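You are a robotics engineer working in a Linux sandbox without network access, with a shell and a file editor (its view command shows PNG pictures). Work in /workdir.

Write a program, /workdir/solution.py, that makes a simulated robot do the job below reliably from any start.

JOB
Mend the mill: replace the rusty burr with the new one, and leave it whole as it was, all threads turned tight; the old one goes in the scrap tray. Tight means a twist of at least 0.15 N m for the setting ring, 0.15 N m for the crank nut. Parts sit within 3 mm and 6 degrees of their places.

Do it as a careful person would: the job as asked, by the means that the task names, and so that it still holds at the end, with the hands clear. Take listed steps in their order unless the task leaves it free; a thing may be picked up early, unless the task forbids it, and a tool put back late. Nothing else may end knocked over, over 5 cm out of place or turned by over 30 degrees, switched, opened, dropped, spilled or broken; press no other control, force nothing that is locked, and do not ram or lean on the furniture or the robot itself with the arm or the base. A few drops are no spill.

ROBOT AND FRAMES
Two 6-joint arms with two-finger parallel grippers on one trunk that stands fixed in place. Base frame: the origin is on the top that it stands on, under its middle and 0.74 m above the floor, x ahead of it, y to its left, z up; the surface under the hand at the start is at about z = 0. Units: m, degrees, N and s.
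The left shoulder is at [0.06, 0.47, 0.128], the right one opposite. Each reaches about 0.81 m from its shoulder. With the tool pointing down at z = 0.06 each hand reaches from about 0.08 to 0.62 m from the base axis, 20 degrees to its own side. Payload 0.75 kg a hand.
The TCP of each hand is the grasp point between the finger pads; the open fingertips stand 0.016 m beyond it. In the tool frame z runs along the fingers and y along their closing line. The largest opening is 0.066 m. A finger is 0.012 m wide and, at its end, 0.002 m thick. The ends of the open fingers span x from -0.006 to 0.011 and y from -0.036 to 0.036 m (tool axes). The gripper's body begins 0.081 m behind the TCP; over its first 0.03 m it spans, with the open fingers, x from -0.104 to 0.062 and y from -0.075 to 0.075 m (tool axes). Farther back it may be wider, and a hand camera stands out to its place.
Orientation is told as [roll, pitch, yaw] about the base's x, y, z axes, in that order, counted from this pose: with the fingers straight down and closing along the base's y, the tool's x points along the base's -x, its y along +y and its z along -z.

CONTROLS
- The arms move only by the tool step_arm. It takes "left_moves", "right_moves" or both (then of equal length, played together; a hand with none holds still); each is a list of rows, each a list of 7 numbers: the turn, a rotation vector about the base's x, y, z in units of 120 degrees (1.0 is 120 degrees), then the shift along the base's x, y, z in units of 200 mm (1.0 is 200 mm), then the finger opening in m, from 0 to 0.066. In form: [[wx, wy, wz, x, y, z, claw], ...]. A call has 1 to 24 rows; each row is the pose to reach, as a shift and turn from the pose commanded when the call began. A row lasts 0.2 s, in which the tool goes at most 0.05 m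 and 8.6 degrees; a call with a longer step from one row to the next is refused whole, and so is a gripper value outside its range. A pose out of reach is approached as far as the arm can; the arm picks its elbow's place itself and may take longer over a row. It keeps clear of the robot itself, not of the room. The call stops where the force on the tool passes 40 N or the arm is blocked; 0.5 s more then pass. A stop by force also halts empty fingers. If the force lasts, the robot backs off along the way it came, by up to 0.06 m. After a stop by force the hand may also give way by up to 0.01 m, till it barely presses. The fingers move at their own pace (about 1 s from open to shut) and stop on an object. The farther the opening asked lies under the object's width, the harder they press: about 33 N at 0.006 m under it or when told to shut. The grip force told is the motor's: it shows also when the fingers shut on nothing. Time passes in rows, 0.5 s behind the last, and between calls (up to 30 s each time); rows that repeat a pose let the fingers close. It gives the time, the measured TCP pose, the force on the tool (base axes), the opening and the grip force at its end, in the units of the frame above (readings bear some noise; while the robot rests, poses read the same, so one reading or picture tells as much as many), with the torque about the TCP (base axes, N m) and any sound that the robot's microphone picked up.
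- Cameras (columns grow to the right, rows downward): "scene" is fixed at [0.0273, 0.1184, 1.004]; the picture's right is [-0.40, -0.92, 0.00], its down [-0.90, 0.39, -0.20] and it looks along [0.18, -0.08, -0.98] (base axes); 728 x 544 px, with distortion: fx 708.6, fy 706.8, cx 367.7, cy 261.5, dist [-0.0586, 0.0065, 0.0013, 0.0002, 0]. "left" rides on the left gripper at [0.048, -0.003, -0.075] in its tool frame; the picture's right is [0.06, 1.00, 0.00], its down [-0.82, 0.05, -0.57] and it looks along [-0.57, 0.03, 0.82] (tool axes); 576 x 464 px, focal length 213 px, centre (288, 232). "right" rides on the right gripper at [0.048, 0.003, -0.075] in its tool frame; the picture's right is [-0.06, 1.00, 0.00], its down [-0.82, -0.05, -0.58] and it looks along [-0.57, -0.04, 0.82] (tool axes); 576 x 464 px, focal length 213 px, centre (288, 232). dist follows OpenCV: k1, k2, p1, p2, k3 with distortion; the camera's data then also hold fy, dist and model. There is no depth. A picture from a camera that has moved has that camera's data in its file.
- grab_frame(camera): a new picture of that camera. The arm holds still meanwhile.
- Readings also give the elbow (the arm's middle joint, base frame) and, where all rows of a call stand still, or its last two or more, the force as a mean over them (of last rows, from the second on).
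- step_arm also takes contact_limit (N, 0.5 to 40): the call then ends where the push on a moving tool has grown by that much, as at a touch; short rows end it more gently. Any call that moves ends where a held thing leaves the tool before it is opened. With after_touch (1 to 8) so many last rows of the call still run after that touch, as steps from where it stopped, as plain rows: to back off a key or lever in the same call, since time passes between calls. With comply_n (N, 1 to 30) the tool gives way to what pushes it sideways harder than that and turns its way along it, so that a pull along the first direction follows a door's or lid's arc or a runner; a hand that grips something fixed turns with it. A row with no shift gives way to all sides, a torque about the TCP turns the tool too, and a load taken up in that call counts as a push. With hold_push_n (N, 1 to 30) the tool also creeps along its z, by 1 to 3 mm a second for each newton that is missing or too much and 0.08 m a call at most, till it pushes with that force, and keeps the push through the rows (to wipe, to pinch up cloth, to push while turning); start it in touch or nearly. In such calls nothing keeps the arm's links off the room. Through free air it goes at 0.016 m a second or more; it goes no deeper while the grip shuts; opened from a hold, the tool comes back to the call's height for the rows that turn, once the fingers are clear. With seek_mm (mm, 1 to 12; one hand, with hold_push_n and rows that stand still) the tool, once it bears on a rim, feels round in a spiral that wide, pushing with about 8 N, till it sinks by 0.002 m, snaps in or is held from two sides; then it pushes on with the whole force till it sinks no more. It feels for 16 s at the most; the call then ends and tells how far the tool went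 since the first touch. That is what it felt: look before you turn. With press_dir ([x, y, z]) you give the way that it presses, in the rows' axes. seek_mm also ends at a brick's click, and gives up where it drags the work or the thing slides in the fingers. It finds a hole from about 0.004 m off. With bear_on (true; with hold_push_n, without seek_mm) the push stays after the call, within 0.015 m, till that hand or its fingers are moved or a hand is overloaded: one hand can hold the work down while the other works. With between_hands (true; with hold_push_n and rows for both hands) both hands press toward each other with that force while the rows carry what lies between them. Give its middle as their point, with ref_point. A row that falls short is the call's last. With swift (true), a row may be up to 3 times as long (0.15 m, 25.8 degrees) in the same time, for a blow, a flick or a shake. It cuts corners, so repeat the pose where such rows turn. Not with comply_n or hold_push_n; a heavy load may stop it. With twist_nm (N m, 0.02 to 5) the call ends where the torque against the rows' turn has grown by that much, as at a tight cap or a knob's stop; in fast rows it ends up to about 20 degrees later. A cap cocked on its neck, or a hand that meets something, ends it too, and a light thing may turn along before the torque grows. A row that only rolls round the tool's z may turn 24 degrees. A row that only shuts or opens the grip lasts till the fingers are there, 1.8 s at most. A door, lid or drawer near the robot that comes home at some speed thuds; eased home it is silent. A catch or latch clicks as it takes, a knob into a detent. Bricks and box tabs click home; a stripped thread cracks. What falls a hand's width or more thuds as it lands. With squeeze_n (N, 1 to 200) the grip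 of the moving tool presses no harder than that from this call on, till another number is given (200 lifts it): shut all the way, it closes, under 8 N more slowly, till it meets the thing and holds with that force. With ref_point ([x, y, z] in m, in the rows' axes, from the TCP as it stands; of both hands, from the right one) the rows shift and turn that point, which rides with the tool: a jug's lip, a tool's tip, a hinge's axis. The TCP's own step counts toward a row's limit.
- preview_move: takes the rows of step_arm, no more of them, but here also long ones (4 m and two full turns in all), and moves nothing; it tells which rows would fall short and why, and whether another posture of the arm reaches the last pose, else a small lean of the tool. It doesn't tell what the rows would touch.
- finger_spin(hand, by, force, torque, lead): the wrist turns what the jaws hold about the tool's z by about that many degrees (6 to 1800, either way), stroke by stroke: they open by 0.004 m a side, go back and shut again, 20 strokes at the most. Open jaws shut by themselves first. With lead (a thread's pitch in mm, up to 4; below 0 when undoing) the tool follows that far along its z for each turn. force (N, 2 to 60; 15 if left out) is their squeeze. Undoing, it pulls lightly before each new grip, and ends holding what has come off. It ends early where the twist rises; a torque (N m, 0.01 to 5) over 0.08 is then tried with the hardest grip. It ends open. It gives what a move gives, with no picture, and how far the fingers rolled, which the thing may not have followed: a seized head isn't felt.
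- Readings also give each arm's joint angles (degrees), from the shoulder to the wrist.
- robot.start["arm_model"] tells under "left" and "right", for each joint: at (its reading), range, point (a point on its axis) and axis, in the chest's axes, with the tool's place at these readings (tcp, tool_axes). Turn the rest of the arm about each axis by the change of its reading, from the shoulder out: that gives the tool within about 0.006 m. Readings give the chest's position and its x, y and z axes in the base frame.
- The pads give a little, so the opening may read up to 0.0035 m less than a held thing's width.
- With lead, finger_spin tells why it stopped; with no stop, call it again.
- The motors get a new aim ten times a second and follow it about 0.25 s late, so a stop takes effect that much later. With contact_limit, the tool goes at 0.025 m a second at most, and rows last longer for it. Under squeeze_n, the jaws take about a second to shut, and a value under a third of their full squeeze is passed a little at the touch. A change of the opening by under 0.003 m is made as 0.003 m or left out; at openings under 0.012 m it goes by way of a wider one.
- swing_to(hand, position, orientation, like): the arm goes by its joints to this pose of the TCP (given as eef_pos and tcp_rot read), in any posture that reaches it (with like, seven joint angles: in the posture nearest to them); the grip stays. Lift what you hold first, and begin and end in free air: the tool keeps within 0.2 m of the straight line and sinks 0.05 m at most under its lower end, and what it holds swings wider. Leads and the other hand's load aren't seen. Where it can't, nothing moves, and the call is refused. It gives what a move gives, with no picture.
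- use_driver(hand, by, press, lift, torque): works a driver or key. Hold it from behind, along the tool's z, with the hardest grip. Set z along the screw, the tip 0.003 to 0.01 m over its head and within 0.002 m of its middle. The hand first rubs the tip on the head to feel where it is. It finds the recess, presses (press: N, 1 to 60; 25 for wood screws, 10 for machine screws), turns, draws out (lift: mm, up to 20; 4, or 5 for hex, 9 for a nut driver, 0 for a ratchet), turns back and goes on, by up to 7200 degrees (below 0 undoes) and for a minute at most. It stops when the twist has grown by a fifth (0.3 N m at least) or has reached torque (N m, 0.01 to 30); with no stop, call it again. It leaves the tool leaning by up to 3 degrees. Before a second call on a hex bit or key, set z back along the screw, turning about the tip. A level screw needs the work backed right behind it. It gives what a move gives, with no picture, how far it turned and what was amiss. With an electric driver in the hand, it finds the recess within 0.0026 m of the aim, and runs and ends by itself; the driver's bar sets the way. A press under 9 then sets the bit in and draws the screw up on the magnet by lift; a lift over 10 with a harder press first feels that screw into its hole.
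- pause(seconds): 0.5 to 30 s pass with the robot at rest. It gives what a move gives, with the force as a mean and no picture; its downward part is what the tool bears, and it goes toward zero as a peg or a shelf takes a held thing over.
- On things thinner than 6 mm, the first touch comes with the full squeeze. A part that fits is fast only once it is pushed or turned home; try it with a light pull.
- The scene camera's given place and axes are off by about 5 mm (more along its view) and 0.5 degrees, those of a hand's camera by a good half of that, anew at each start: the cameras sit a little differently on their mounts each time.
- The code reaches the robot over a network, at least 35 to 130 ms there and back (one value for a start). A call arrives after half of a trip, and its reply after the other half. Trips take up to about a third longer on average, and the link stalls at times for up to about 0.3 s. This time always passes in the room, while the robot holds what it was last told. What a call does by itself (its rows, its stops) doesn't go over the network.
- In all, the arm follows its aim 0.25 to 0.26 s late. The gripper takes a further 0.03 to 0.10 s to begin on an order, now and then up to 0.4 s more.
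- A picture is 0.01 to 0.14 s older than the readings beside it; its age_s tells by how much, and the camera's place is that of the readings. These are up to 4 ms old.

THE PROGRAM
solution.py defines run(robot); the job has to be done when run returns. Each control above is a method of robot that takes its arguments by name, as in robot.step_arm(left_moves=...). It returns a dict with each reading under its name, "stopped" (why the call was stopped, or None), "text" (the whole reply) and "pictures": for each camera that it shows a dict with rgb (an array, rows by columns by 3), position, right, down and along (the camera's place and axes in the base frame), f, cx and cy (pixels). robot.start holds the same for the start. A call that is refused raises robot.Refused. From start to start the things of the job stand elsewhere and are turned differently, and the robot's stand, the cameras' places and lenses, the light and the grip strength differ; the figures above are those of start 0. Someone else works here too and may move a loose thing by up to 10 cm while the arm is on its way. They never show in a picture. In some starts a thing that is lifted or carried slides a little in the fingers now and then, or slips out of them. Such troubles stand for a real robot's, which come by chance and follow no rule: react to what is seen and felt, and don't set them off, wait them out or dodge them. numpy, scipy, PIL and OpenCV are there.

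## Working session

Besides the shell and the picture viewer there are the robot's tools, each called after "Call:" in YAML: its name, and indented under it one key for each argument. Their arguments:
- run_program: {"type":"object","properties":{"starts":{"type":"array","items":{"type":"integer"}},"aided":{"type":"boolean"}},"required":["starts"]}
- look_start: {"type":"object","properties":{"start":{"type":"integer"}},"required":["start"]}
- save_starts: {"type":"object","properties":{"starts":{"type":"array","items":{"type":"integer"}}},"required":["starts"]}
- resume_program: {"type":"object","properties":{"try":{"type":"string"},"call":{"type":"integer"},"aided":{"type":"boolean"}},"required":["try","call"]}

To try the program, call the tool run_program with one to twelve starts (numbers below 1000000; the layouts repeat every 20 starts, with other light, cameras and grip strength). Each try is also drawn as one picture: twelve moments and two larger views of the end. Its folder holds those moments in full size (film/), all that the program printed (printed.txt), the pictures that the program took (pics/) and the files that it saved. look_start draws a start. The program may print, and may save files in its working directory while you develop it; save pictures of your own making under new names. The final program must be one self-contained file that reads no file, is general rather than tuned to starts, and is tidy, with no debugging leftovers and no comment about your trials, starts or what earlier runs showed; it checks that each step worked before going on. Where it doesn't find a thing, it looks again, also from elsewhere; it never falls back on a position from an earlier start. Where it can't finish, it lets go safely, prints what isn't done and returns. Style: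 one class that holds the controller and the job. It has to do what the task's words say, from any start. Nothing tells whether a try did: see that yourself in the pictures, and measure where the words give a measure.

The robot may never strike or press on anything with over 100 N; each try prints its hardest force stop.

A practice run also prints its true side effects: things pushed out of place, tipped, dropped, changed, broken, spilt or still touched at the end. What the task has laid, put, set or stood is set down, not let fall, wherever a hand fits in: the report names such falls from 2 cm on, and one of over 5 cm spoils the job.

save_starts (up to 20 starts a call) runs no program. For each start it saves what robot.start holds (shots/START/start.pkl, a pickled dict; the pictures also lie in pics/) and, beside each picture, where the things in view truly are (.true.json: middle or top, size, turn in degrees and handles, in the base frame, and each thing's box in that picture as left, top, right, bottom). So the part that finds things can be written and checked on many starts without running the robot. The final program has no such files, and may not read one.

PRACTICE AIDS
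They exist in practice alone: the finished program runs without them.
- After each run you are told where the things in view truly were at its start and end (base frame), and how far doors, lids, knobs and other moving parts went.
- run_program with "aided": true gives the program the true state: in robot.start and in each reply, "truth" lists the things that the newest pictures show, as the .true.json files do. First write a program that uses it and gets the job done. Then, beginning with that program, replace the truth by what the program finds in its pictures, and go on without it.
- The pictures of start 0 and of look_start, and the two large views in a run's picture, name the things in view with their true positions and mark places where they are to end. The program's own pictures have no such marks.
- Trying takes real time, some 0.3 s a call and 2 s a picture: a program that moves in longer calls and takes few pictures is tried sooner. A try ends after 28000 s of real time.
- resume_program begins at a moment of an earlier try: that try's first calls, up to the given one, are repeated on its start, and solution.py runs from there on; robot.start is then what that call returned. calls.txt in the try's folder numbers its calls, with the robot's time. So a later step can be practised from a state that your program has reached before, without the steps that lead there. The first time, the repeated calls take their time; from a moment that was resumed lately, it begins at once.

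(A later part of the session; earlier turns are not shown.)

```bash
cd /workdir && sed -n 1,420p solution.py
```

```text
"""Mend the spice mill: swap its rusty burr for the new one and build it up again.

The right hand takes the mill apart, parks the parts on the board and puts them back; the left hand
lifts the rusty burr into the scrap tray. Things are found by fitting the outlines of simple solids
to the edges in the pictures. Every view of the mill also refines a calibration of the arm that
looks, since the motors' readings alone are off by more than the parts' play.

Poses are 4 x 4 matrices in the base frame; lengths are in metres and angles in radians, except in
the tables of shapes, which are in millimetres. A thing's frame lies in the middle of its foot.
"""
import cv2
import numpy as np
from scipy.spatial.transform import Rotation

MM = 1e-3
DEG = np.pi / 180


def frame(x=0.0, y=0.0, z=0.0, yaw=0.0):
    """An upright pose."""
    return twist([x, y, z, 0.0, 0.0, yaw])


def twist(six):
    """The pose that has a shift and a rotation vector."""
    pose = np.eye(4)
    pose[:3, :3] = cv2.Rodrigues(np.array(six[3:], float))[0]
    pose[:3, 3] = six[:3]
    return pose


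def gap(start, end):
    """The shift and rotation vector from one pose to another, in the first one's axes."""
    between = np.linalg.solve(start, end)
    return np.r_[between[:3, 3], Rotation.from_matrix(between[:3, :3]).as_rotvec()]


def apply(pose, points):
    """Points of a frame, told in the frame that its pose is given in."""
    return points @ pose[:3, :3].T + pose[:3, 3]


def wrap(angle):
    """The same direction within half a turn of zero."""
    return (angle + np.pi) % (2 * np.pi) - np.pi


def heading(pose):
    """The direction of a pose's x axis, seen from above."""
    return np.arctan2(pose[1, 0], pose[0, 0])


def tilt_of(pose):
    """How far a pose's z axis is from pointing up."""
    return np.arccos(np.clip(pose[2, 2], -1.0, 1.0))


def lathe(*profile, x=0.0, y=0.0):
    """The corners of a round solid from its (radius, height) pairs."""
    turn = np.exp(2j * np.pi * np.arange(40) / 40)
    return np.concatenate([np.c_[x + r * turn.real, y + r * turn.imag, np.full(40, z)] for r, z in profile]) * MM


def slab(half_x, half_y, low, high, corner=0.0, x=0.0):
    """The corners of a block, rounded at its upright edges if asked."""
    rim = lathe((corner, low), (corner, high))[::1 if corner else 40]
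    return np.concatenate([rim + np.array([x + i * (half_x - corner), j * (half_y - corner), 0]) * MM
                           for i in (-1, 1) for j in (-1, 1)])


def level_grid(half_x, half_y, z):
    """Points two millimetres apart on a level rectangle."""
    grid = np.meshgrid(np.arange(-half_x, half_x + 1, 2), np.arange(-half_y, half_y + 1, 2), z)
    return np.stack(grid, -1).reshape(-1, 3) * MM


# A shape is a list of convex pieces from the bottom up: (colour, how it looks against what lies
# around it, corners). Pieces of one colour show no edge against each other.
DARK, LIGHT, ANY, HIDING = 1, -1, 0, None
BURR = [('flutes', ANY, lathe((17.3, 0), (17.3, 1.5), (10, 20))),
        ('flutes', ANY, lathe((9.5, 20), (9.5, 42))),
        ('top', ANY, lathe((9.5, 42))),
        ('bore', DARK, lathe((5.5, 42)))]
SHAPES = {
    'mill': [('wood', DARK, slab(60, 60, 0.8, 9)),
             ('wood', DARK, slab(50, 50, 9, 61.5)),
             ('wood', DARK, slab(57, 57, 61.5, 66.5)),
             ('wood', HIDING, lathe((25, 68), (36, 82), (46.7, 96))),
             ('wood', DARK, lathe((46.7, 96))),
             ('bowl', DARK, lathe((43.7, 96))),
             ('shaft', HIDING, lathe((5, 90), (5, 137), (4, 149)))],
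    'tip': [('steel', ANY, lathe((2.5, 150), (2.5, 158.8), (1.5, 160)))],
    'rusty burr': BURR,
    'new burr': BURR,
    'spring': [('coil', ANY, lathe((7.2, 1.2), (7.2, 15))),
               ('bore', ANY, lathe((5.3, 14.3)))],
    'ring': [('side', ANY, lathe((15, 0), (15, 10))),
             ('top', ANY, lathe((14.8, 10))),
             ('bore', ANY, lathe((5.2, 10)))],
    'crank': [('iron', DARK, lathe((9.5, 0), (9.5, 12))),
              ('iron', DARK, slab(44, 5.5, 7, 12, x=44)),
              ('bore', ANY, lathe((4.6, 12))),
              ('knob', ANY, lathe((5, 13), (9.5, 22), (12, 31), (7, 40), x=82))],
    'nut': [('brass', ANY, lathe((8, 0), (8, 11))),
            ('brass', ANY, lathe((12.3, 11), (12.3, 20))),
            ('dome', ANY, lathe((12.1, 20), (8, 22.6)))],
    'board': [('white', LIGHT, slab(110, 90, 8, 8, corner=12))],
    'pegs': [('peg', ANY, lathe((4, 8), (4, 17), y=y)) for y in (-43, 43)],
    'tray': [('teal', ANY, slab(55, 45, 24, 24, corner=12))],
}
FINGER = np.array([(11, 0, 16), (11, 3, 16), (-6, 0, 16), (-6, 3, 16),
                   (22, 0, -70), (22, 60, -70), (-22, 0, -70), (-22, 60, -70)]) * MM

# For each part: its foot's height in the mill, the grasp point's height over its foot, its width
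# there, and the squeeze in N that it is carried with.
SEAT = {'rusty burr': 0.070, 'new burr': 0.070, 'spring': 0.112, 'ring': 0.127, 'crank': 0.137, 'nut': 0.149}
GRASP = {'rusty burr': 0.044, 'new burr': 0.044, 'spring': 0.019, 'ring': 0.015, 'crank': 0.018, 'nut': 0.023}
WIDTH = {'rusty burr': 0.0187, 'new burr': 0.0187, 'spring': 0.0153, 'ring': 0.029, 'crank': 0.0188, 'nut': 0.0228}
SQUEEZE = {'rusty burr': 25, 'new burr': 25, 'spring': 12, 'ring': 25, 'crank': 25, 'nut': 25}
# Ways in which a standing part may lean on the board's edge or on a peg.
TILTS = [twist([0, 0, 0, 16 * DEG * np.cos(way), 16 * DEG * np.sin(way), 0]) for way in np.arange(8) * 45 * DEG]
# Ways in which a part may lie after a fall: its turn about its x and its y axis in degrees.
FALLS = {'rusty burr': [(0, 101), (0, 180)], 'new burr': [(0, 101), (0, 180)], 'spring': [(0, 90)], 'ring': [],
         'crank': [(78, 0), (-78, 0)], 'nut': [(0, 71), (0, 90), (0, 180)]}
FALLEN = 40 * DEG
# A fallen part is turned by so much at a time. The hand's body allows more than half of that as a forward slant.
MOST_TURN = 86 * DEG
FORWARD_SHARE = 0.57
# Leans that the hand may take to get at a fallen part in a tight place.
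LEANS = np.array([0, 12, -12, 25, -25]) * DEG
# A lying spring shows its coils this far apart.
COIL_PITCH = 2.6 * MM
# Ways in which a part may slide in the fingers: forward and up in millimetres, and its tilt in degrees.
SLIDES = [(3, 0, 0), (-3, 0, 0), (6, 0, 0), (-6, 0, 0), (0, -3, 0), (0, -6, 0),
          (0, 0, 6), (0, 0, -6), (0, 0, 12), (0, 0, -12)]
# How far the threaded parts rise per radian, and how far they turn from their seat till they are free.
LEAD = {'ring': 1.5 * MM / (2 * np.pi), 'nut': 0.8 * MM / (2 * np.pi)}
THREAD = {'ring': 3 * 2 * np.pi, 'nut': 6 * 2 * np.pi}
# They run down their threads under this squeeze; a harder one would rock the mill when the hand has to lean.
LIGHT_SQUEEZE = 10
# The nut drags the crank round as it tightens, so the crank is first set this far ahead of its place.
CRANK_LEAD = 4 * DEG
# Upright posts (x, y, radius, top) that stand for a thing when the hand needs room.
POSTS = {'rusty burr': [(0, 0, 17.5, 10), (0, 0, 10, 42)], 'new burr': [(0, 0, 17.5, 10), (0, 0, 10, 42)],
         'spring': [(0, 0, 8, 16)], 'ring': [(0, 0, 15, 10)], 'nut': [(0, 0, 12, 23)],
         'crank': [(0, 0, 10, 12), (21, 0, 7, 12), (42, 0, 7, 12), (62, 0, 7, 12), (82, 0, 12, 40)],
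         'mill': [(0, 0, 64, 67), (0, 0, 47, 96), (0, 0, 5, 160),
                  *((x, y, 29, 67) for x in (-39, 39) for y in (-39, 39))],
         'tray': [(x, y, 7, 24) for x in range(-54, 55, 9) for y in range(-45, 46, 9) if abs(x) == 54 or abs(y) == 45],
         'board': [(0, 43, 4, 17), (0, -43, 4, 17)]}
TRUNK = (0.0, 0.0, 0.03, 1.0)
HALF_SIZE = {'board': np.array([0.11, 0.09]), 'tray': np.array([0.055, 0.045])}
SHAFT_TOP = 0.160
KNOB = np.array([0.082, 0.0, 0.030])
BOARD_TOP = 0.008
TRAY_FLOOR = 0.004

SIDE = {'left': -1, 'right': 1}
JOINTS = [0, 1, 3, 4, 5, 6]
FINGERS_DOWN = np.diag([-1.0, 1.0, -1.0, 1.0])
FINGERTIP = 0.016
PADS = np.array([0.0, 0.0, 0.009])
WRIST = 0.200
REACH = 0.595
OPEN = 0.066
WRIST_RANGE = np.array([122, 170]) * DEG
ROLL_LIMIT = 160 * DEG
ROLL_STEP = 40 * DEG
TRAVEL = 0.235
# Joint by joint: how far the command must lead per N m of the arm's weight, and against friction.
SAG = np.array([0, -0.14, -0.15, 0, -0.5, 0]) * DEG
FRICTION = np.array([0.1, 0.6, 0.2, 0.12, 0.12, 0.0]) * DEG
# The calibration holds, for each arm, 6 joint offsets, 3 compliances and the camera's mount; then
# come x, y and yaw of the mill and of the board. These are the spreads of an arm's values before any look.
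ARM_SPREAD = np.r_[[1.5 * DEG] * 6, 0.05 * DEG, 0.1 * DEG, 0.3 * DEG, [3 * MM] * 3, [0.35 * DEG] * 3]
ARM_VALUES = {'left': slice(0, 15), 'right': slice(15, 30)}
PLACE_VALUES = {'mill': slice(30, 33), 'board': slice(33, 36)}
# Where a hand looks from to calibrate: at what, how high and how far back, and its roll, lean and sway in degrees.
LOOKOUTS = [('mill', 0.25, 0.02, 0, 0, 0), ('mill', 0.23, 0.0, 110, 0, 0), ('mill', 0.22, 0.05, 0, 25, 0),
            ('mill', 0.23, 0.0, -110, 0, 0), ('mill', 0.23, 0.02, -30, 10, 20), ('mill', 0.23, 0.02, 30, 10, -20),
            ('mill', 0.22, 0.0, 0, 0, 0), ('mill', 0.22, 0.16, 0, 0, 0),
            ('board', 0.2, 0.02, 0, 0, 0), ('board', 0.13, -0.05, 140, 0, 0), ('board', 0.12, 0.06, 0, 0, 0)]


class MillMender:
    """The controller of both arms, and the job."""

    def __init__(self, robot):
        self.robot = robot
        self.reading = robot.start
        self.model = {hand: self.arm_model(hand) for hand in SIDE}
        self.mount = {hand: np.linalg.solve(self.read_pose(hand), self.camera_pose(robot.start['pictures'][hand]))
                      for hand in SIDE}
        self.calibration = np.zeros(36)
        self.spread = np.diag(np.r_[ARM_SPREAD, ARM_SPREAD, np.zeros(6)] ** 2)
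        self.command = {hand: self.motors(hand) for hand in SIDE}
        self.aim = dict(self.command)
        self.opening = {hand: OPEN for hand in SIDE}
        self.scene_shift = np.zeros(3)
        self.mounted = ['rusty burr', 'spring', 'ring', 'crank', 'nut']
        self.standing = {}
        self.tray = None
        self.backdrop = None
        self.held = {hand: None for hand in SIDE}
        self.crank_turn = 0.0
        self.unscrewed = {name: 0.0 for name in THREAD}

    # ---- kinematics

    def arm_model(self, hand):
        """An arm's joints as (reading, point, axis) and its tool's pose at these readings."""
        given = self.reading['arm_model'][hand]
        chest = np.array(self.reading['chest position'])
        points, axes = np.array(given['point'])[JOINTS] + chest, np.array(given['axis'])[JOINTS]
        tool = np.eye(4)
        tool[:3, :3] = Rotation.from_matrix(np.array(given['tool_axes']).T).as_matrix()
        tool[:3, 3] = points[5] = given['tcp'] + chest
        axes[5] = tool[:3, 2] * np.sign(axes[5] @ tool[:3, 2])
        return list(zip(np.radians(given['at'])[JOINTS], points, axes / np.linalg.norm(axes, axis=1)[:, None])), tool

    def chain(self, hand, angles):
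        """The tool's pose, and the joints' points and axes, at these angles."""
        joints, tool = self.model[hand]
        pose, points, axes = np.eye(4), [], []
        for (rest, point, axis), angle in zip(joints, angles):
            points.append(apply(pose, point))
            axes.append(pose[:3, :3] @ axis)
            turn = twist(np.r_[0, 0, 0, axis * (angle - rest)])
            turn[:3, 3] = point - turn[:3, :3] @ point
            pose = pose @ turn
        return pose @ tool, np.array(points), np.array(axes)

    def solve(self, hand, goal, angles):
        """The joint angles near the given ones that put the tool at a pose."""
        for _ in range(60):
            pose, points, axes = self.chain(hand, angles)
            miss = (gap(pose, goal).reshape(2, 3) @ pose[:3, :3].T).ravel()
            if np.abs(miss).max() < 1e-6:
                return angles
            step = np.linalg.solve(np.c_[np.cross(axes, pose[:3, 3] - points), axes].T, miss)
            angles = angles + step * min(1, 0.25 / np.abs(step).max())
        raise RuntimeError(f'a pose is out of the {hand} arm\'s reach')

    def load(self, hand, angles):
        """The torques that the arm's own weight puts on its joints."""
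        pose, points, axes = self.chain(hand, angles)
        links = ((1, 7.85, points[1] + points[2]), (2, 7.36, points[2] + points[4]), (4, 8.83, points[4] + pose[:3, 3]))
        torques = np.zeros(6)
        for last, weight, ends in links:
            torques[:last + 1] += (np.cross(ends / 2 - points, (0, 0, -weight)) * axes).sum(1)[:last + 1]
        return torques

    def offsets(self, hand, angles, calibration):
        """How far the joints truly stand from the motors' readings."""
        values = calibration[ARM_VALUES[hand]]
        return values[:6] + np.array([0, values[6], values[7], 0, values[8], 0]) * self.load(hand, angles)

    def true_pose(self, hand, angles, calibration):
        """Where the tool truly is at these readings."""
        return self.chain(hand, angles + self.offsets(hand, angles, calibration))[0]

    def read_pose(self, hand):
        """The tool's pose as the motors tell it."""
        pose = frame(*self.reading[hand + '_eef_pos'])
        pose[:3, :3] = Rotation.from_euler('xyz', self.reading[hand + '_tcp_rot'], degrees=True).as_matrix()
        return pose @ FINGERS_DOWN

    def motors(self, hand):
        """The joints' readings, refined by the tool's pose, which is told more finely."""
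        return self.solve(hand, self.read_pose(hand), np.radians(self.reading[hand + '_joint angles'])[JOINTS])

    def tool(self, hand):
        """Where the tool truly is now."""
        return self.true_pose(hand, self.motors(hand), self.calibration)

    def shoulder(self, hand):
        """The point that an arm's reach counts from."""
        return self.model[hand][0][1][1]

    def bearing(self, hand, pose):
        """The direction from a shoulder to a pose, seen from above."""
        x, y, _ = pose[:3, 3] - self.shoulder(hand)
        return np.arctan2(y, x)

    def distance(self, hand, pose):
        """How far a pose is from a shoulder, seen from above."""
        return np.linalg.norm(pose[:2, 3] - self.shoulder(hand)[:2])

    def can_visit(self, hand, pose):
        """Whether a hand can get over a place on the table, clear of its own shoulder and of the trunk."""
        return 0.14 < self.distance(hand, pose) < 0.62 and np.hypot(*pose[:2, 3]) > 0.12

    def stretch(self, hand, pose):
        """How far the wrist is from the shoulder with the tool at a pose."""
        return np.linalg.norm(apply(pose, np.array([0, 0, -WRIST])) - self.shoulder(hand))

    def reachable(self, hand, pose, pivot=None):
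        """A tool pose, leant about a point (the pads' middle unless given) just enough to be in reach."""
        bearing = self.bearing(hand, pose)
        pivot = frame(*(apply(pose, PADS) if pivot is None else pivot), bearing)
        for lean in np.arange(0, 50, 0.25) * DEG:
            leant = pivot @ twist([0, 0, 0, 0, -lean, 0]) @ np.linalg.solve(pivot, pose)
            if self.stretch(hand, leant) <= REACH:
                return leant
        raise RuntimeError(f'a place is out of the {hand} arm\'s reach')

    def motors_for(self, hand, pose):
        """The readings at which the tool truly has this pose."""
        bearing = self.bearing(hand, pose)
        roll = wrap(bearing - heading(pose @ FINGERS_DOWN))
        angles = self.solve(hand, pose, np.array([SIDE[hand] * bearing, 0.3, 1.2, 0.0, 1.5, SIDE[hand] * roll]))
        angles = angles - self.offsets(hand, angles, self.calibration)
        angles[4:] = np.clip(angles[4:], -WRIST_RANGE, WRIST_RANGE)
        return angles

    def is_easy(self, hand, pose):
        """Whether an arm takes a slanted tool pose well within its joints' ranges, and with the wrist bent."""
        if not 0.22 < self.stretch(hand, pose) < REACH or self.distance(hand, pose @ frame(z=-WRIST)) < 0.15:
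            return False
        swivel, bend, roll = self.motors_for(hand, pose)[3:]
        return abs(swivel) < 80 * DEG and 25 * DEG < bend < 118 * DEG and abs(roll) < ROLL_LIMIT

    @staticmethod
    def pointing_down(point, yaw, lean=0.0):
        """A tool pose with the fingers down, leant about their closing line if asked."""
        return frame(*point, yaw) @ twist([0, 0, 0, 0, -lean, 0]) @ FINGERS_DOWN

    # ---- motion

    def call(self, name, **arguments):
        """Use one of the robot's controls and keep its readings."""
        self.reading = getattr(self.robot, name)(**arguments)
        return self.reading

    def rows_between(self, hand, start, end, pace):
        """How many rows it takes to go from one set of joint angles to another."""
        if np.abs(end - start)[:5].max() < 1e-9:
            return max(1, int(np.ceil(abs(end[5] - start[5]) / (22 * DEG))))
        poses = [self.chain(hand, angles)[0] for angles in np.linspace(start, end, 17)]
        parts = np.array([gap(*pair) for pair in zip(poses, poses[1:])]).reshape(16, 2, 3)
        return max(1, int(np.ceil(16 * (np.linalg.norm(parts, axis=2) / (pace, 7.8 * DEG)).max())))

    def drive(self, hand, targets, pace=0.035, rest=0, **options):
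        """Run an arm's command through these joint angles, at most pace metres a row."""
        path = [self.command[hand]]
        for target in targets:
            path += list(np.linspace(path[-1], target, self.rows_between(hand, path[-1], target, pace) + 1)[1:])
        path = path[1:] + path[-1:] * rest
        for first in range(0, len(path), 24):
            start = self.chain(hand, self.command[hand])[0]
            rows, before = [], np.zeros(3)
            for angles in path[first:first + 24]:
                shift, turn = gap(start, self.chain(hand, angles)[0]).reshape(2, 3) @ start[:3, :3].T
                if np.linalg.norm(turn - before) > np.pi:
                    turn = turn * (1 - 2 * np.pi / np.linalg.norm(turn))
                rows.append([*(turn / (120 * DEG)).tolist(), *(shift / 0.2).tolist(), self.opening[hand]])
                before = turn
            reply = self.call('step_arm', **{hand + '_moves': rows}, **options)
            self.command[hand] = angles
            if reply['stopped'] or any('out of reach' in key for key in reply):
                self.command[hand] = self.aim[hand] = self.motors(hand)
                raise RuntimeError(f'the {hand} arm stopped: {reply["stopped"] or "out of reach"}')

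    def command_for(self, hand, angles, way=0.0):
        """The command under which the joints come to rest at these angles, arriving from the given way (-1 to 1)."""
        return angles + SAG * self.load(hand, angles) + way * FRICTION

    def move(self, hand, *poses, **options):
        """Take the tool through true poses."""
        targets, before = [], self.motors(hand)
        for pose in poses:
            angles = self.motors_for(hand, pose)
            targets.append(self.command_for(hand, angles, np.clip((angles - before) / (0.1 * DEG), -1, 1)))
            before = self.aim[hand] = angles
        self.drive(hand, targets, **options)

    @staticmethod
    def line(start, end):
        """Poses along the straight way to the end, a centimetre apart at most."""
        six = gap(start, end)
        return [start @ twist(six * share) for share in np.linspace(0, 1, 2 + int(np.linalg.norm(six[:3]) / 0.01))[1:]]

    def settle(self, hand, pose, tolerance=0.5 * MM):
        """Bring the tool to rest at a pose in free air, correcting what friction leaves over."""
        goal = self.aim[hand] = self.motors_for(hand, pose)
        extra = np.zeros(6)
        for _ in range(8):
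            now = self.tool(hand)
            miss = pose[:3, 3] - now[:3, 3]
            if np.hypot(*miss[:2]) < tolerance and abs(miss[2]) < 3 * tolerance and \
                    np.abs(gap(now, pose)[3:]).max() < DEG:
                break
            before = goal - self.motors(hand)
            way = np.sign(before) * (np.abs(before) > np.array([0.03, 0.05, 0.05, 0.08, 0.08, 0.5]) * DEG)
            self.drive(hand, [self.command_for(hand, goal, way) + extra], rest=1)
            extra = extra + 0.5 * np.clip(goal - self.motors(hand), -0.2 * DEG, 0.2 * DEG)

    def ease(self, hand):
        """Take the lead against friction out of the command, so that the arm bears on nothing."""
        eased = self.command_for(hand, self.aim[hand])
        if not np.allclose(eased, self.command[hand], atol=1e-5):
            self.drive(hand, [eased])

    def roll(self, hand, angle):
        """Turn the tool about its own axis, anticlockwise seen from above."""
        relaxed = self.command_for(hand, self.aim[hand])
        turn = np.array([0, 0, 0, 0, 0, -SIDE[hand] * angle])
        self.aim[hand] = self.aim[hand] + turn
        self.drive(hand, [relaxed, relaxed + turn][np.allclose(relaxed, self.command[hand], atol=1e-5):], rest=1)

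    def fingers(self, hand, opening, **options):
        """Open or shut the fingers."""
        self.opening[hand] = min(opening, OPEN)
        self.drive(hand, [self.command[hand]], **options)

    def swing(self, hand, angles):
        """Swing an arm by its joints till its command is at these angles."""
        goal = self.chain(hand, angles)[0] @ FINGERS_DOWN
        reply = self.call('swing_to', hand=hand, position=goal[:3, 3].tolist(),
                          orientation=Rotation.from_matrix(goal[:3, :3]).as_euler('xyz', degrees=True).tolist(),
```

```bash
cd /workdir && sed -n 420,860p solution.py
```

```text
                          orientation=Rotation.from_matrix(goal[:3, :3]).as_euler('xyz', degrees=True).tolist(),
                          like=np.degrees(np.insert(angles, 2, 0.0)).tolist())
        self.command[hand] = self.motors(hand) if reply['stopped'] else angles

    def renew(self, hand):
        """Give an arm in free air its command anew, since rows only count from it and it strays over many calls."""
        self.swing(hand, self.command[hand])

    def rise(self, hand, height):
        """Lift the tool straight up to a height, unless it is there."""
        start = self.tool(hand)
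        if start[2, 3] < height - 5 * MM:
            end = frame(z=height - start[2, 3]) @ start
            self.move(hand, *(self.reachable(hand, pose) for pose in self.line(start, end)[::-2][::-1]), pace=0.025)

    def travel(self, hand, pose):
        """Go to a pose from above, high enough to pass over the mill if the way leads near it."""
        start = self.tool(hand)
        track = np.linspace(start[:2, 3], pose[:2, 3], 12)
        near = np.linalg.norm(track - self.mill()[:2, 3], axis=1).min() < 0.16
        height = max(TRAVEL if near else 0.115, min(start[2, 3], pose[2, 3]))
        self.rise(hand, height)
        self.renew(hand)
        above = self.reachable(hand, frame(z=max(0.0, height - pose[2, 3])) @ pose)
        self.move(hand, above, *(self.reachable(hand, step) for step in self.line(above, pose)[::-3][::-1]))

    def park(self, hand):
        """Put an arm aside, out of the other's way and out of the scene camera's sight."""
        self.rise(hand, TRAVEL)
        self.aim[hand] = self.motors_for(hand, self.pointing_down(self.shoulder(hand) + (0.28, 0.0, 0.13), 0.0))
        self.swing(hand, self.command_for(hand, self.aim[hand]))

    # ---- outlines and edges

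    @staticmethod
    def project(view, points):
        """The pixels at which a view shows points of the base frame."""
        local = (points - view['pose'][:3, 3]) @ view['pose'][:3, :3]
        depth = np.maximum(local[..., 2], 2 * MM)
        x, y = local[..., 0] / depth, local[..., 1] / depth
        if view['dist'] is not None:
            k1, k2, p1, p2, k3 = view['dist']
            r2 = x * x + y * y
            gain = 1 + r2 * (k1 + r2 * (k2 + r2 * k3))
            x, y = (x * gain + 2 * p1 * x * y + p2 * (r2 + 2 * x * x),
                    y * gain + 2 * p2 * x * y + p1 * (r2 + 2 * y * y))
        return np.stack([x, y], -1) * view['focal'] + view['centre']

    @staticmethod
    def back_project(view, pixels, height):
        """The points at this height that a view shows at these pixels."""
        flat = (np.reshape(pixels, (-1, 1, 2)) - view['centre']) / view['focal']
        if view['dist'] is not None:
            flat = cv2.undistortPoints(flat, np.eye(3), np.array(view['dist']))
        rays = np.c_[flat[:, 0], np.ones(len(flat))] @ view['pose'][:3, :3].T
        eye = view['pose'][:3, 3]
        return eye + rays * ((height - eye[2]) / np.minimum(rays[:, 2], -1e-3))[:, None]

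    def hull(self, view, points):
        """A convex solid's outline in a view: its corners, their pixels and the sides' outward normals."""
        pixels = self.project(view, points)
        order = cv2.convexHull(pixels.astype(np.float32), returnPoints=False)[:, 0]
        sides = np.roll(pixels[order], -1, 0) - pixels[order]
        normals = sides[:, ::-1] * (1, -1) / (np.hypot(*sides.T)[:, None] + 1e-9)
        return order, pixels[order], normals

    @staticmethod
    def outside(hull, pixels):
        """How far pixels lie outside a hull; below zero they are in it."""
        _, corners, normals = hull
        return (pixels @ normals.T - (corners * normals).sum(1)).max(1)

    def outline(self, view, shape, pose):
        """Samples along the edges that a view should show: points of the shape, normals and contrasts."""
        hulls = [self.hull(view, apply(pose, corners)) for _, _, corners in shape]
        size = np.array(view['image'].shape[1::-1])
        samples = []
        for index, (colour, contrast, corners) in enumerate(shape):
            if contrast is HIDING:
                continue
            order, pixels, normals = hulls[index]
            along = np.r_[0, np.cumsum(np.hypot(*(np.roll(pixels, -1, 0) - pixels).T))]
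            marks = np.interp(np.arange(0.5, along[-1], np.clip(along[-1] / 250, 1.5, 5)), along, np.arange(len(along)))
            side, share = marks.astype(int), (marks % 1)[:, None]
            points = corners[order[side]] * (1 - share) + corners[np.roll(order, -1)[side]] * share
            pixels = self.project(view, apply(pose, points))
            shown = ((pixels > 4) & (pixels < size - 5)).all(1)
            for other, hull in enumerate(hulls):
                if other != index and shape[other][0] == colour:
                    shown &= self.outside(hull, pixels) > -0.3
                elif other > index:
                    shown &= self.outside(hull, pixels) > 1.2
            for hull in view['covered']:
                shown &= self.outside(hull, pixels) > 1.5
            samples.append(np.c_[points, normals[side], np.full(len(side), contrast)][shown])
        samples = np.concatenate(samples)
        return samples[:, :3], samples[:, 3:5], samples[:, 5]

    @staticmethod
    def edges(view, pixels, normals, contrasts, reach):
        """The nearest clear edge along each normal: its pixel, and whether there is one."""
        steps = np.arange(-reach - 1.5, reach + 1.51, 0.25)
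        lines = pixels[:, None] + steps[:, None] * normals[:, None]
        across = normals[:, None, ::-1] * (-1, 1)
        colours = sum(cv2.remap(view['image'], (lines + side * across).astype(np.float32), None, cv2.INTER_LINEAR,
                                borderMode=cv2.BORDER_REPLICATE) for side in (-1, 0, 1)) / 3
        change = colours[:, 6:] - colours[:, :-6]
        strength = np.where(contrasts[:, None] == ANY, np.sqrt((change ** 2).mean(2)),
                            contrasts[:, None] * change.mean(2))
        relative = strength / (colours[:, 3:-3].mean(2) + 25)
        steps, rows = steps[3:-3], np.arange(len(pixels))
        peaks = (strength[:, 2:-2] >= strength[:, :-4]) & (strength[:, 2:-2] >= strength[:, 4:])
        best = (relative[:, 2:-2] * peaks * np.exp(-0.4 * (steps[2:-2] / reach) ** 2)).argmax(1) + 2
        before, top, after = (strength[rows, best + shift] for shift in (-2, 0, 2))
        offset = steps[best] + np.clip(0.25 * (before - after) / np.minimum(before - 2 * top + after, -1e-6), -0.5, 0.5)
        return pixels + offset[:, None] * normals, peaks[rows, best - 2] & (relative[rows, best] > 0.06)

    def fit(self, views, shape, guess, spread, reaches=(4, 3, 2, 1.5), start=None):
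        """Fit a shape to the edges in some views, given the guess's covariance in the shape's axes.

        Returns the pose, the share of the outline that lies on edges, and the pose's covariance.
        """
        prior = np.linalg.inv(spread)
        six = np.zeros(6) if start is None else gap(guess, start)
        for reach in reaches:
            found, total = [], 0
            for view in views:
                pose = guess @ twist(six)
                points, normals, contrasts = self.outline(view, shape, pose)
                if len(points):
                    pixels, clear = self.edges(view, self.project(view, apply(pose, points)), normals, contrasts, reach)
                    found.append((view, points[clear], normals[clear], pixels[clear]))
                    total += len(points)
            if total < 15:
                return guess, 0.0, spread

            def misses(change):
                moved = guess @ twist(change)
                return np.concatenate([((self.project(view, apply(moved, points)) - pixels) * normals).sum(1)
                                       for view, points, normals, pixels in found])

            miss = misses(six)
            slope = np.stack([(misses(six + step) - miss) / 1e-5 for step in np.eye(6) * 1e-5], 1)
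            for scale in (reach, reach / 2, reach / 3, reach / 4, reach / 4):
                weighted = slope.T / (1 + (miss / scale) ** 2) / (0.3 * reach ** 2) ** 2
                information = prior + weighted @ slope
                change = -np.linalg.solve(information, weighted @ miss + prior @ six)
                six, miss = six + change, miss + slope @ change
            matched = (np.abs(miss) < 0.7).sum()
        return guess @ twist(six), matched / total, np.linalg.inv(information)

    @staticmethod
    def edge_fields(view, blur):
        """A view's edge directions as complex numbers: signed by brightness, and unsigned at twice the angle."""
        if blur not in view['fields']:
            image = cv2.GaussianBlur(np.log(view['image'] + 25), (0, 0), blur)
            slope = (cv2.Sobel(image, -1, 1, 0) + 1j * cv2.Sobel(image, -1, 0, 1)) / 8 * blur
            signed = slope.mean(2)
            view['fields'][blur] = np.stack([signed / (np.abs(signed) + 0.04),
                                             (slope ** 2).mean(2) / ((np.abs(slope) ** 2).mean(2) + 0.03 ** 2)])
        return view['fields'][blur]

    def scan(self, view, shape, guess, span, turns=(0.0,), blur=1.0):
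        """Slide and turn a shape over the level round a guess; returns (score, pose) of each tile, the best first."""
        fields = self.edge_fields(view, blur)
        step = blur * np.linalg.norm(guess[:3, 3] - view['pose'][:3, 3]) / view['focal'][0]
        tiles = int(np.ceil(span / (10 * step)))
        middles = (np.arange(tiles) * 2 + 1 - tiles) * span / tiles
        ticks = np.arange(-(span / tiles // step), span / tiles // step + 1) * step
        shifts = np.stack(np.meshgrid(ticks, ticks, 0.0), -1).reshape(-1, 3)
        results = [(0.0, guess)]
        for start in (frame(x, y) @ guess @ frame(yaw=turn) for x in middles for y in middles for turn in turns):
            points, normals, contrasts = self.outline(view, shape, start)
            if len(points) < 15:
                continue
            points, normals, contrasts = (item[::1 + len(item) // 150] for item in (points, normals, contrasts))
            pixels = self.project(view, apply(start, points) + shifts[:, None]).round().astype(int)
            ways = normals[:, 0] - 1j * normals[:, 1]
            seen = fields[(contrasts == ANY).astype(int), pixels[..., 1].clip(0, fields.shape[1] - 1),
                          pixels[..., 0].clip(0, fields.shape[2] - 1)]
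            scores = (seen * np.where(contrasts == ANY, ways ** 2, ways * contrasts)).real.sum(1) / (len(ways) + 8)
            results.append((scores.max(), frame(*shifts[scores.argmax()]) @ start))
        return sorted(results, key=lambda result: -result[0])

    # ---- looking

    @staticmethod
    def camera_pose(picture):
        """A camera's pose as its picture tells it."""
        pose = frame(*picture['position'])
        axes = np.array([picture['right'], picture['down'], picture['along']])
        pose[:3, :3] = Rotation.from_matrix(axes.T).as_matrix()
        return pose

    def look(self, camera):
        """Take a picture; returns a view."""
        picture = self.robot.grab_frame(camera=camera)['pictures'][camera]
        view = {'camera': camera, 'image': picture['rgb'].astype(np.float32), 'dist': picture.get('dist'),
                'focal': np.array([picture['f'], picture.get('fy', picture['f'])]),
                'centre': np.array([picture['cx'], picture['cy']]) - 0.5,
                'pose': frame(*self.scene_shift) @ self.camera_pose(picture), 'covered': [], 'fields': {}}
        if camera in SIDE:
            told = self.camera_pose(picture) @ np.linalg.inv(self.mount[camera])
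            view['motors'] = self.solve(camera, told, self.motors(camera))
            view['width'] = self.reading[camera + '_width']
            self.place_camera(view)
        return view

    def true_camera(self, view, calibration):
        """Where the hand's camera truly was for a view."""
        hand = view['camera']
        return (self.true_pose(hand, view['motors'], calibration) @ self.mount[hand]
                @ twist(calibration[ARM_VALUES[hand]][9:]))

    def place_camera(self, view):
        """Give a hand's view its calibrated pose, and the outlines of the fingers that cover it."""
        view['tool'] = self.true_pose(view['camera'], view['motors'], self.calibration)
        view['pose'] = self.true_camera(view, self.calibration)
        view['covered'] = [self.hull(view, apply(view['tool'], (FINGER + (0, view['width'] / 2, 0)) * (1, side, 1)))
                           for side in (-1, 1)]

    def behind(self, view, things):
        """A view in which these things, given as (name, pose), cover what lies behind them."""
        hulls = [self.hull(view, apply(pose, corners)) for name, pose in things for _, _, corners in SHAPES[name]]
        return {**view, 'covered': view['covered'] + hulls}

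    def place(self, name, calibration=None):
        """The pose of the mill or the board."""
        x, y, yaw = (self.calibration if calibration is None else calibration)[PLACE_VALUES[name]]
        return frame(x, y, 0.0, yaw)

    def mill(self):
        """The mill's pose."""
        return self.place('mill')

    def set_place(self, name, pose):
        """Note that the mill or the board stands about at a new pose."""
        values = PLACE_VALUES[name]
        self.calibration[values] = *pose[:2, 3], heading(pose)
        self.spread[values] = self.spread[:, values] = 0.0
        self.spread[values, values] = np.diag([4 * MM, 4 * MM, 1.5 * DEG]) ** 2

    def seat(self, name):
        """A part's pose in the mill."""
        risen = LEAD[name] * np.clip(self.unscrewed[name], 0.0, THREAD[name]) if name in THREAD else 0.0
        return self.mill() @ frame(z=SEAT[name] + risen, yaw=self.crank_turn if name == 'crank' else 0.0)

    def mill_shape(self):
        """The mill with its parts; of these, only the threaded ones sit truly enough to be fitted."""
        shape = list(SHAPES['mill'])
        for name in self.mounted:
            place = np.linalg.solve(self.mill(), self.seat(name))
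            for colour, contrast, corners in SHAPES[name]:
                fitted = name in THREAD and colour != 'bore'
                shape.append((name + colour, contrast if fitted else HIDING, apply(place, corners)))
        return shape if 'nut' in self.mounted else shape + SHAPES['tip']

    def past_load(self, view):
        """A hand's view in which the held part covers what lies behind it."""
        held = self.held[view['camera']]
        return self.behind(view, [(held[0], view['tool'] @ held[1])] if held else [])

    def track(self, view, name, shift=0.0, turn=0.0):
        """Refine the arm's calibration and the pose of the mill or the board from a hand's view.

        The shift and turn say how far the thing may have gone since it was last seen. Returns the share of
        its outline that showed, or zero if the view was of no use.
        """
        self.place_camera(view)
        hand, guess = view['camera'], self.place(name)
        drift = np.zeros(36)
        drift[ARM_VALUES[hand]], drift[PLACE_VALUES[name]] = 0.01 * ARM_SPREAD, (shift, shift, turn)
        spread = self.spread + np.diag(drift ** 2)
        slope = np.zeros((6, 36))
        for index in np.r_[ARM_VALUES[hand], PLACE_VALUES[name]]:
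            other = self.calibration + 1e-5 * np.eye(36)[index]
            slope[:, index] = gap(guess, view['pose'] @ np.linalg.solve(self.true_camera(view, other),
                                                                        self.place(name, other))) / 1e-5
        joints = slope[:, ARM_VALUES[hand]][:, :6]
        expected = (slope @ spread @ slope.T + joints @ joints.T * (0.03 * DEG) ** 2
                    + np.diag(np.repeat([0.15 * MM, 0.05 * DEG], 3) ** 2))
        shape = self.mill_shape() if name == 'mill' else SHAPES[name]
        pose, quality, after = self.match(self.past_load(view), shape, guess, expected)
        surprise = gap(guess, pose) @ np.linalg.solve(expected, gap(guess, pose))
        if quality < 0.45 or surprise > 80:
            return 0.0
        gain = spread @ slope.T @ np.linalg.inv(expected)
        self.calibration = self.calibration + gain @ gap(guess, pose)
        self.spread = spread - gain @ (expected - after) @ gain.T
        self.place_camera(view)
        return quality

    def match(self, view, shape, guess, spread):
        """Fit a big shape from several starts, as many as the guess's covariance calls for; returns the best fit."""
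        sigma = np.sqrt(np.diag(spread))
        span = 3 * np.hypot(*sigma[:2]) + 3 * MM
        turns = np.arange(-(sigma[5] // DEG), sigma[5] // DEG + 1) * 3 * DEG
        loose = spread + np.diag(np.repeat([1 * MM, 0.3 * DEG], 3) ** 2)
        starts = [self.fit([view], shape, guess, loose, (6, 4, 2))[0]]
        tilts = [(0, 0)] + [(-1, -1), (-1, 1), (1, -1), (1, 1)] * int(sigma[3:5].max() > DEG)
        for tilt in tilts:
            scanned = self.scan(view, shape, guess @ twist([0, 0, 0, *(sigma[3:5] * tilt), 0]), span, turns,
                                blur=2.0 if span > 0.015 else 1.0)[0][1]
            starts.append(self.fit([view], shape, scanned, loose, (8, 6, 4, 3) if span > 0.015 else (3, 2))[0])
        return max((self.fit([view], shape, guess, spread, (2, 1.5), start) for start in starts),
                   key=lambda result: result[1])

    def watch(self, hand, name='mill'):
        """Look at the mill or the board from where the hand is and follow it if it has moved; returns the view."""
        view = self.look(hand)
        if not (self.track(view, name, 2 * MM, 2.5 * DEG) or self.track(view, name, 0.02, 6 * DEG)):
            raise RuntimeError(f'the {name} is not where it was')
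        return view

    def calibrate(self, hand):
        """Look at the mill and the board from several sides, till the arm knows where its tool truly is.

        One view that is read wrongly can spoil the rest, so poor results are worked out again in other orders.
        """
        before, looks, qualities = (self.calibration, self.spread), [], []
        for name, height, back, roll, lean, sway in LOOKOUTS:
            if name == 'mill' or hand == 'right':
                above = frame(*self.place(name)[:2, 3], height, self.bearing(hand, self.place(name)))
                self.move(hand, self.reachable(hand, above @ twist([-back, 0, 0, sway * DEG, -lean * DEG, 0])
                                               @ frame(yaw=roll * DEG) @ FINGERS_DOWN), rest=1)
                looks.append((self.look(hand), name))
                qualities.append(self.track(*looks[-1]))
        results = [(np.mean(qualities), self.calibration, self.spread)]
        while len(results) < 5 and max(result[0] for result in results) < 0.75:
            self.calibration, self.spread = before
            looks = looks[2:] + looks[:2]
            results.append((np.mean([self.track(*look) for look in looks]), self.calibration, self.spread))
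        quality, self.calibration, self.spread = max(results, key=lambda result: result[0])
        if quality < 0.5:
            self.calibration, self.spread = before
            raise RuntimeError(f'the {hand} hand does not see the mill well')

    def blobs(self, view, mask, height, least):
        """The places at this height of a mask's patches that cover at least some area, the largest first."""
        _, _, stats, middles = cv2.connectedComponentsWithStats(
            cv2.morphologyEx(mask.astype(np.uint8), cv2.MORPH_OPEN, np.ones((3, 3), np.uint8)))
        places = self.back_project(view, middles, height)
        pixel_sizes = np.linalg.norm(places - view['pose'][:3, 3], axis=1) / view['focal'][0]
        areas = stats[:, cv2.CC_STAT_AREA] * pixel_sizes ** 2
        return [places[index] for index in np.argsort(-areas)
                if index and areas[index] > least and np.abs(places[index, :2] - (0.25, 0)).max() < 0.55]

    def spot(self, view, name):
        """Search a view for the mill, the board or the tray by colour and outline; returns its pose or None."""
        red, green, blue = np.log(cv2.blur(view['image'], (3, 3)) + 10).transpose(2, 0, 1)
        lit = green > np.percentile(green, 40)
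        if name != 'mill':
            tint = blue - red if name == 'board' else green - red
            mask = (tint - np.median(tint[lit]) > 0.15) & lit if name == 'board' else tint - np.median(tint[lit]) > 0.2
            places = self.blobs(view, mask, 0.01, 0.012 if name == 'board' else 0.003)[:3]
            span, guesses = 0.025, [frame(*place[:2], 0.0, yaw) for place in places for yaw in np.arange(45) * 4 * DEG]
        elif self.tray is None:
            knobs = self.blobs(view, red - green > 0.75, SEAT['crank'] + KNOB[2], 1e-4)[:3]
            span, guesses = 0.008, [frame(*knob[:2], 0.0, yaw) @ frame(-KNOB[0])
                                    for knob in knobs for yaw in np.arange(90) * 4 * DEG]
        else:
            span, guesses = 0.12, [self.mill() @ frame(yaw=turn) for turn in np.arange(-11, 12) * 4 * DEG]
        scores = [self.scan(view, SHAPES[name], guess, span, blur=2.0)[0] for guess in guesses]
        if not scores:
            return None
        guess = max(scores, key=lambda result: result[0])[1]
        spread = np.diag([0.01, 0.01, 0.005, 0.5 * DEG, 0.5 * DEG, 4 * DEG]) ** 2
        pose, quality, _ = self.fit([view], SHAPES[name], guess, spread, (5, 3, 2))
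        return frame(*pose[:2, 3], 0.0, heading(pose)) if quality > 0.45 else None

    def search(self, view, name, guess, span):
        """The likeliest places of a standing part round a guess, as (score, pose), the best first."""
        turns = [0.0] if name != 'crank' else np.arange(72) * 5 * DEG if span > 0.05 else np.arange(-4, 5) * 3 * DEG
        spread = np.diag([2 * MM, 2 * MM, 3 * MM, 3 * DEG, 3 * DEG, 5 * DEG]) ** 2
        found = []
        for score, pose in self.scan(view, SHAPES[name], guess, span, turns)[:10]:
            starts = [(score, pose)]
            if name.endswith('burr'):
                leaning = (self.scan(view, SHAPES[name], pose @ tilt, 0.014)[0] for tilt in TILTS)
                starts.append(max(((0.85 * score, pose) for score, pose in leaning), key=lambda result: result[0]))
            for score, pose in starts:
                pose, quality, _ = self.fit([view], SHAPES[name], pose, spread, (2, 1.5))
                found.append((score * quality, pose))
        return sorted(found, key=lambda result: -result[0])

    def changes(self, view, name):
        """Where a lost part may lie: the places at which the scene camera shows something new and not known."""
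        change = np.log((cv2.blur(view['image'], (3, 3)) + 15) / (cv2.blur(self.backdrop, (3, 3)) + 15))
        mask = (np.abs(change - np.median(change, (0, 1))).max(2) > 0.15).astype(np.uint8)
        known = [('mill', self.mill())] + [thing for thing in self.standing.items() if thing[0] != name]
        for _, corners, _ in self.behind(view, known)['covered']:
            cv2.fillConvexPoly(mask, corners.round().astype(np.int32), 0)
            cv2.polylines(mask, [corners.round().astype(np.int32)], True, 0, 5)
        return [frame(*place) for place in self.blobs(view, mask, 0.012, 0.8e-4)]

    def merit(self, views, shape, pose, quality):
        """A score by which fits of different shapes compare; one that sinks into the ground counts for little."""
        agreement = np.mean([self.scan(view, shape, pose, 1 * MM)[0][0] for view in views])
        sunk = max(0.0, (self.grounded(pose) - pose)[2, 3])
        return quality * agreement * np.exp(-(sunk / 0.005) ** 2)

    def fit_fallen(self, views, name, place):
        """The best fit of a part that lies on its side or on its head round a place, as (merit, pose)."""
        spread = np.diag([2 * MM, 2 * MM, 1.5 * MM, 3 * DEG, 3 * DEG, 8 * DEG]) ** 2
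        span, blur = (0.05, 2.0) if name == 'crank' else (0.025, 1.4)
        results = [(0.0, place)]
        for roll, pitch in FALLS[name]:
            stance = twist([0, 0, 0, roll * DEG, pitch * DEG, 0])
            low, high = np.percentile(apply(stance, self.corners(name)), (0, 100), axis=0)
            stance = frame(*-(low + high)[:2] / 2, -low[2]) @ stance
            shape = [(name, contrast, apply(stance, corners)) for _, contrast, corners in SHAPES[name]]
            turns = np.arange(0, 360 if pitch < 180 else 1, 15) * DEG
            for view in views:
                for _, start in self.scan(view, shape, place, span, turns, blur)[:4]:
                    pose, quality, _ = self.fit(views, shape, start, spread, (6, 4, 3, 2, 1.5))
                    if name == 'spring':
                        pose = max(pose, pose @ frame(yaw=np.pi / 2), key=lambda way: self.stripes(views[-1], way))
                    results.append((self.merit(views, shape, pose, quality), pose @ stance))
        return max(results, key=lambda result: result[0])

    def stripes(self, view, pose):
        """How clearly coils show across a pose's x axis; a lying spring's outline alone is all but square."""
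        grid = level_grid(24, 24, 48) / 4
        grey = cv2.remap(view['image'], self.project(view, apply(pose, grid))[None].astype(np.float32), None,
                         cv2.INTER_LINEAR)[0].mean(1)
        ways = np.exp(1j * np.arange(-20, 21, 5) * DEG)
        waves = np.exp(2j * np.pi / COIL_PITCH * np.c_[ways.real, ways.imag] @ grid[:, :2].T)
        return np.abs(waves @ (grey - grey.mean())).max()

    @staticmethod
    def corners(name):
        """All corners of a part."""
        return np.concatenate([corners for _, _, corners in SHAPES[name]])

    def sits(self, view, name):
        """Whether a hand's view shows the topmost part at its seat. One view tells its height only roughly."""
        spread = np.diag([1 * MM, 1 * MM, 2 * MM, 1 * DEG, 3 * DEG, 3 * DEG]) ** 2
        pose, quality, _ = self.fit([view], SHAPES[name], self.seat(name), spread)
        return quality > 0.35 and (np.abs(gap(self.seat(name), pose)[:3]) < np.array([3, 3, 8]) * MM).all()

    def pixels_of(self, view, points):
```

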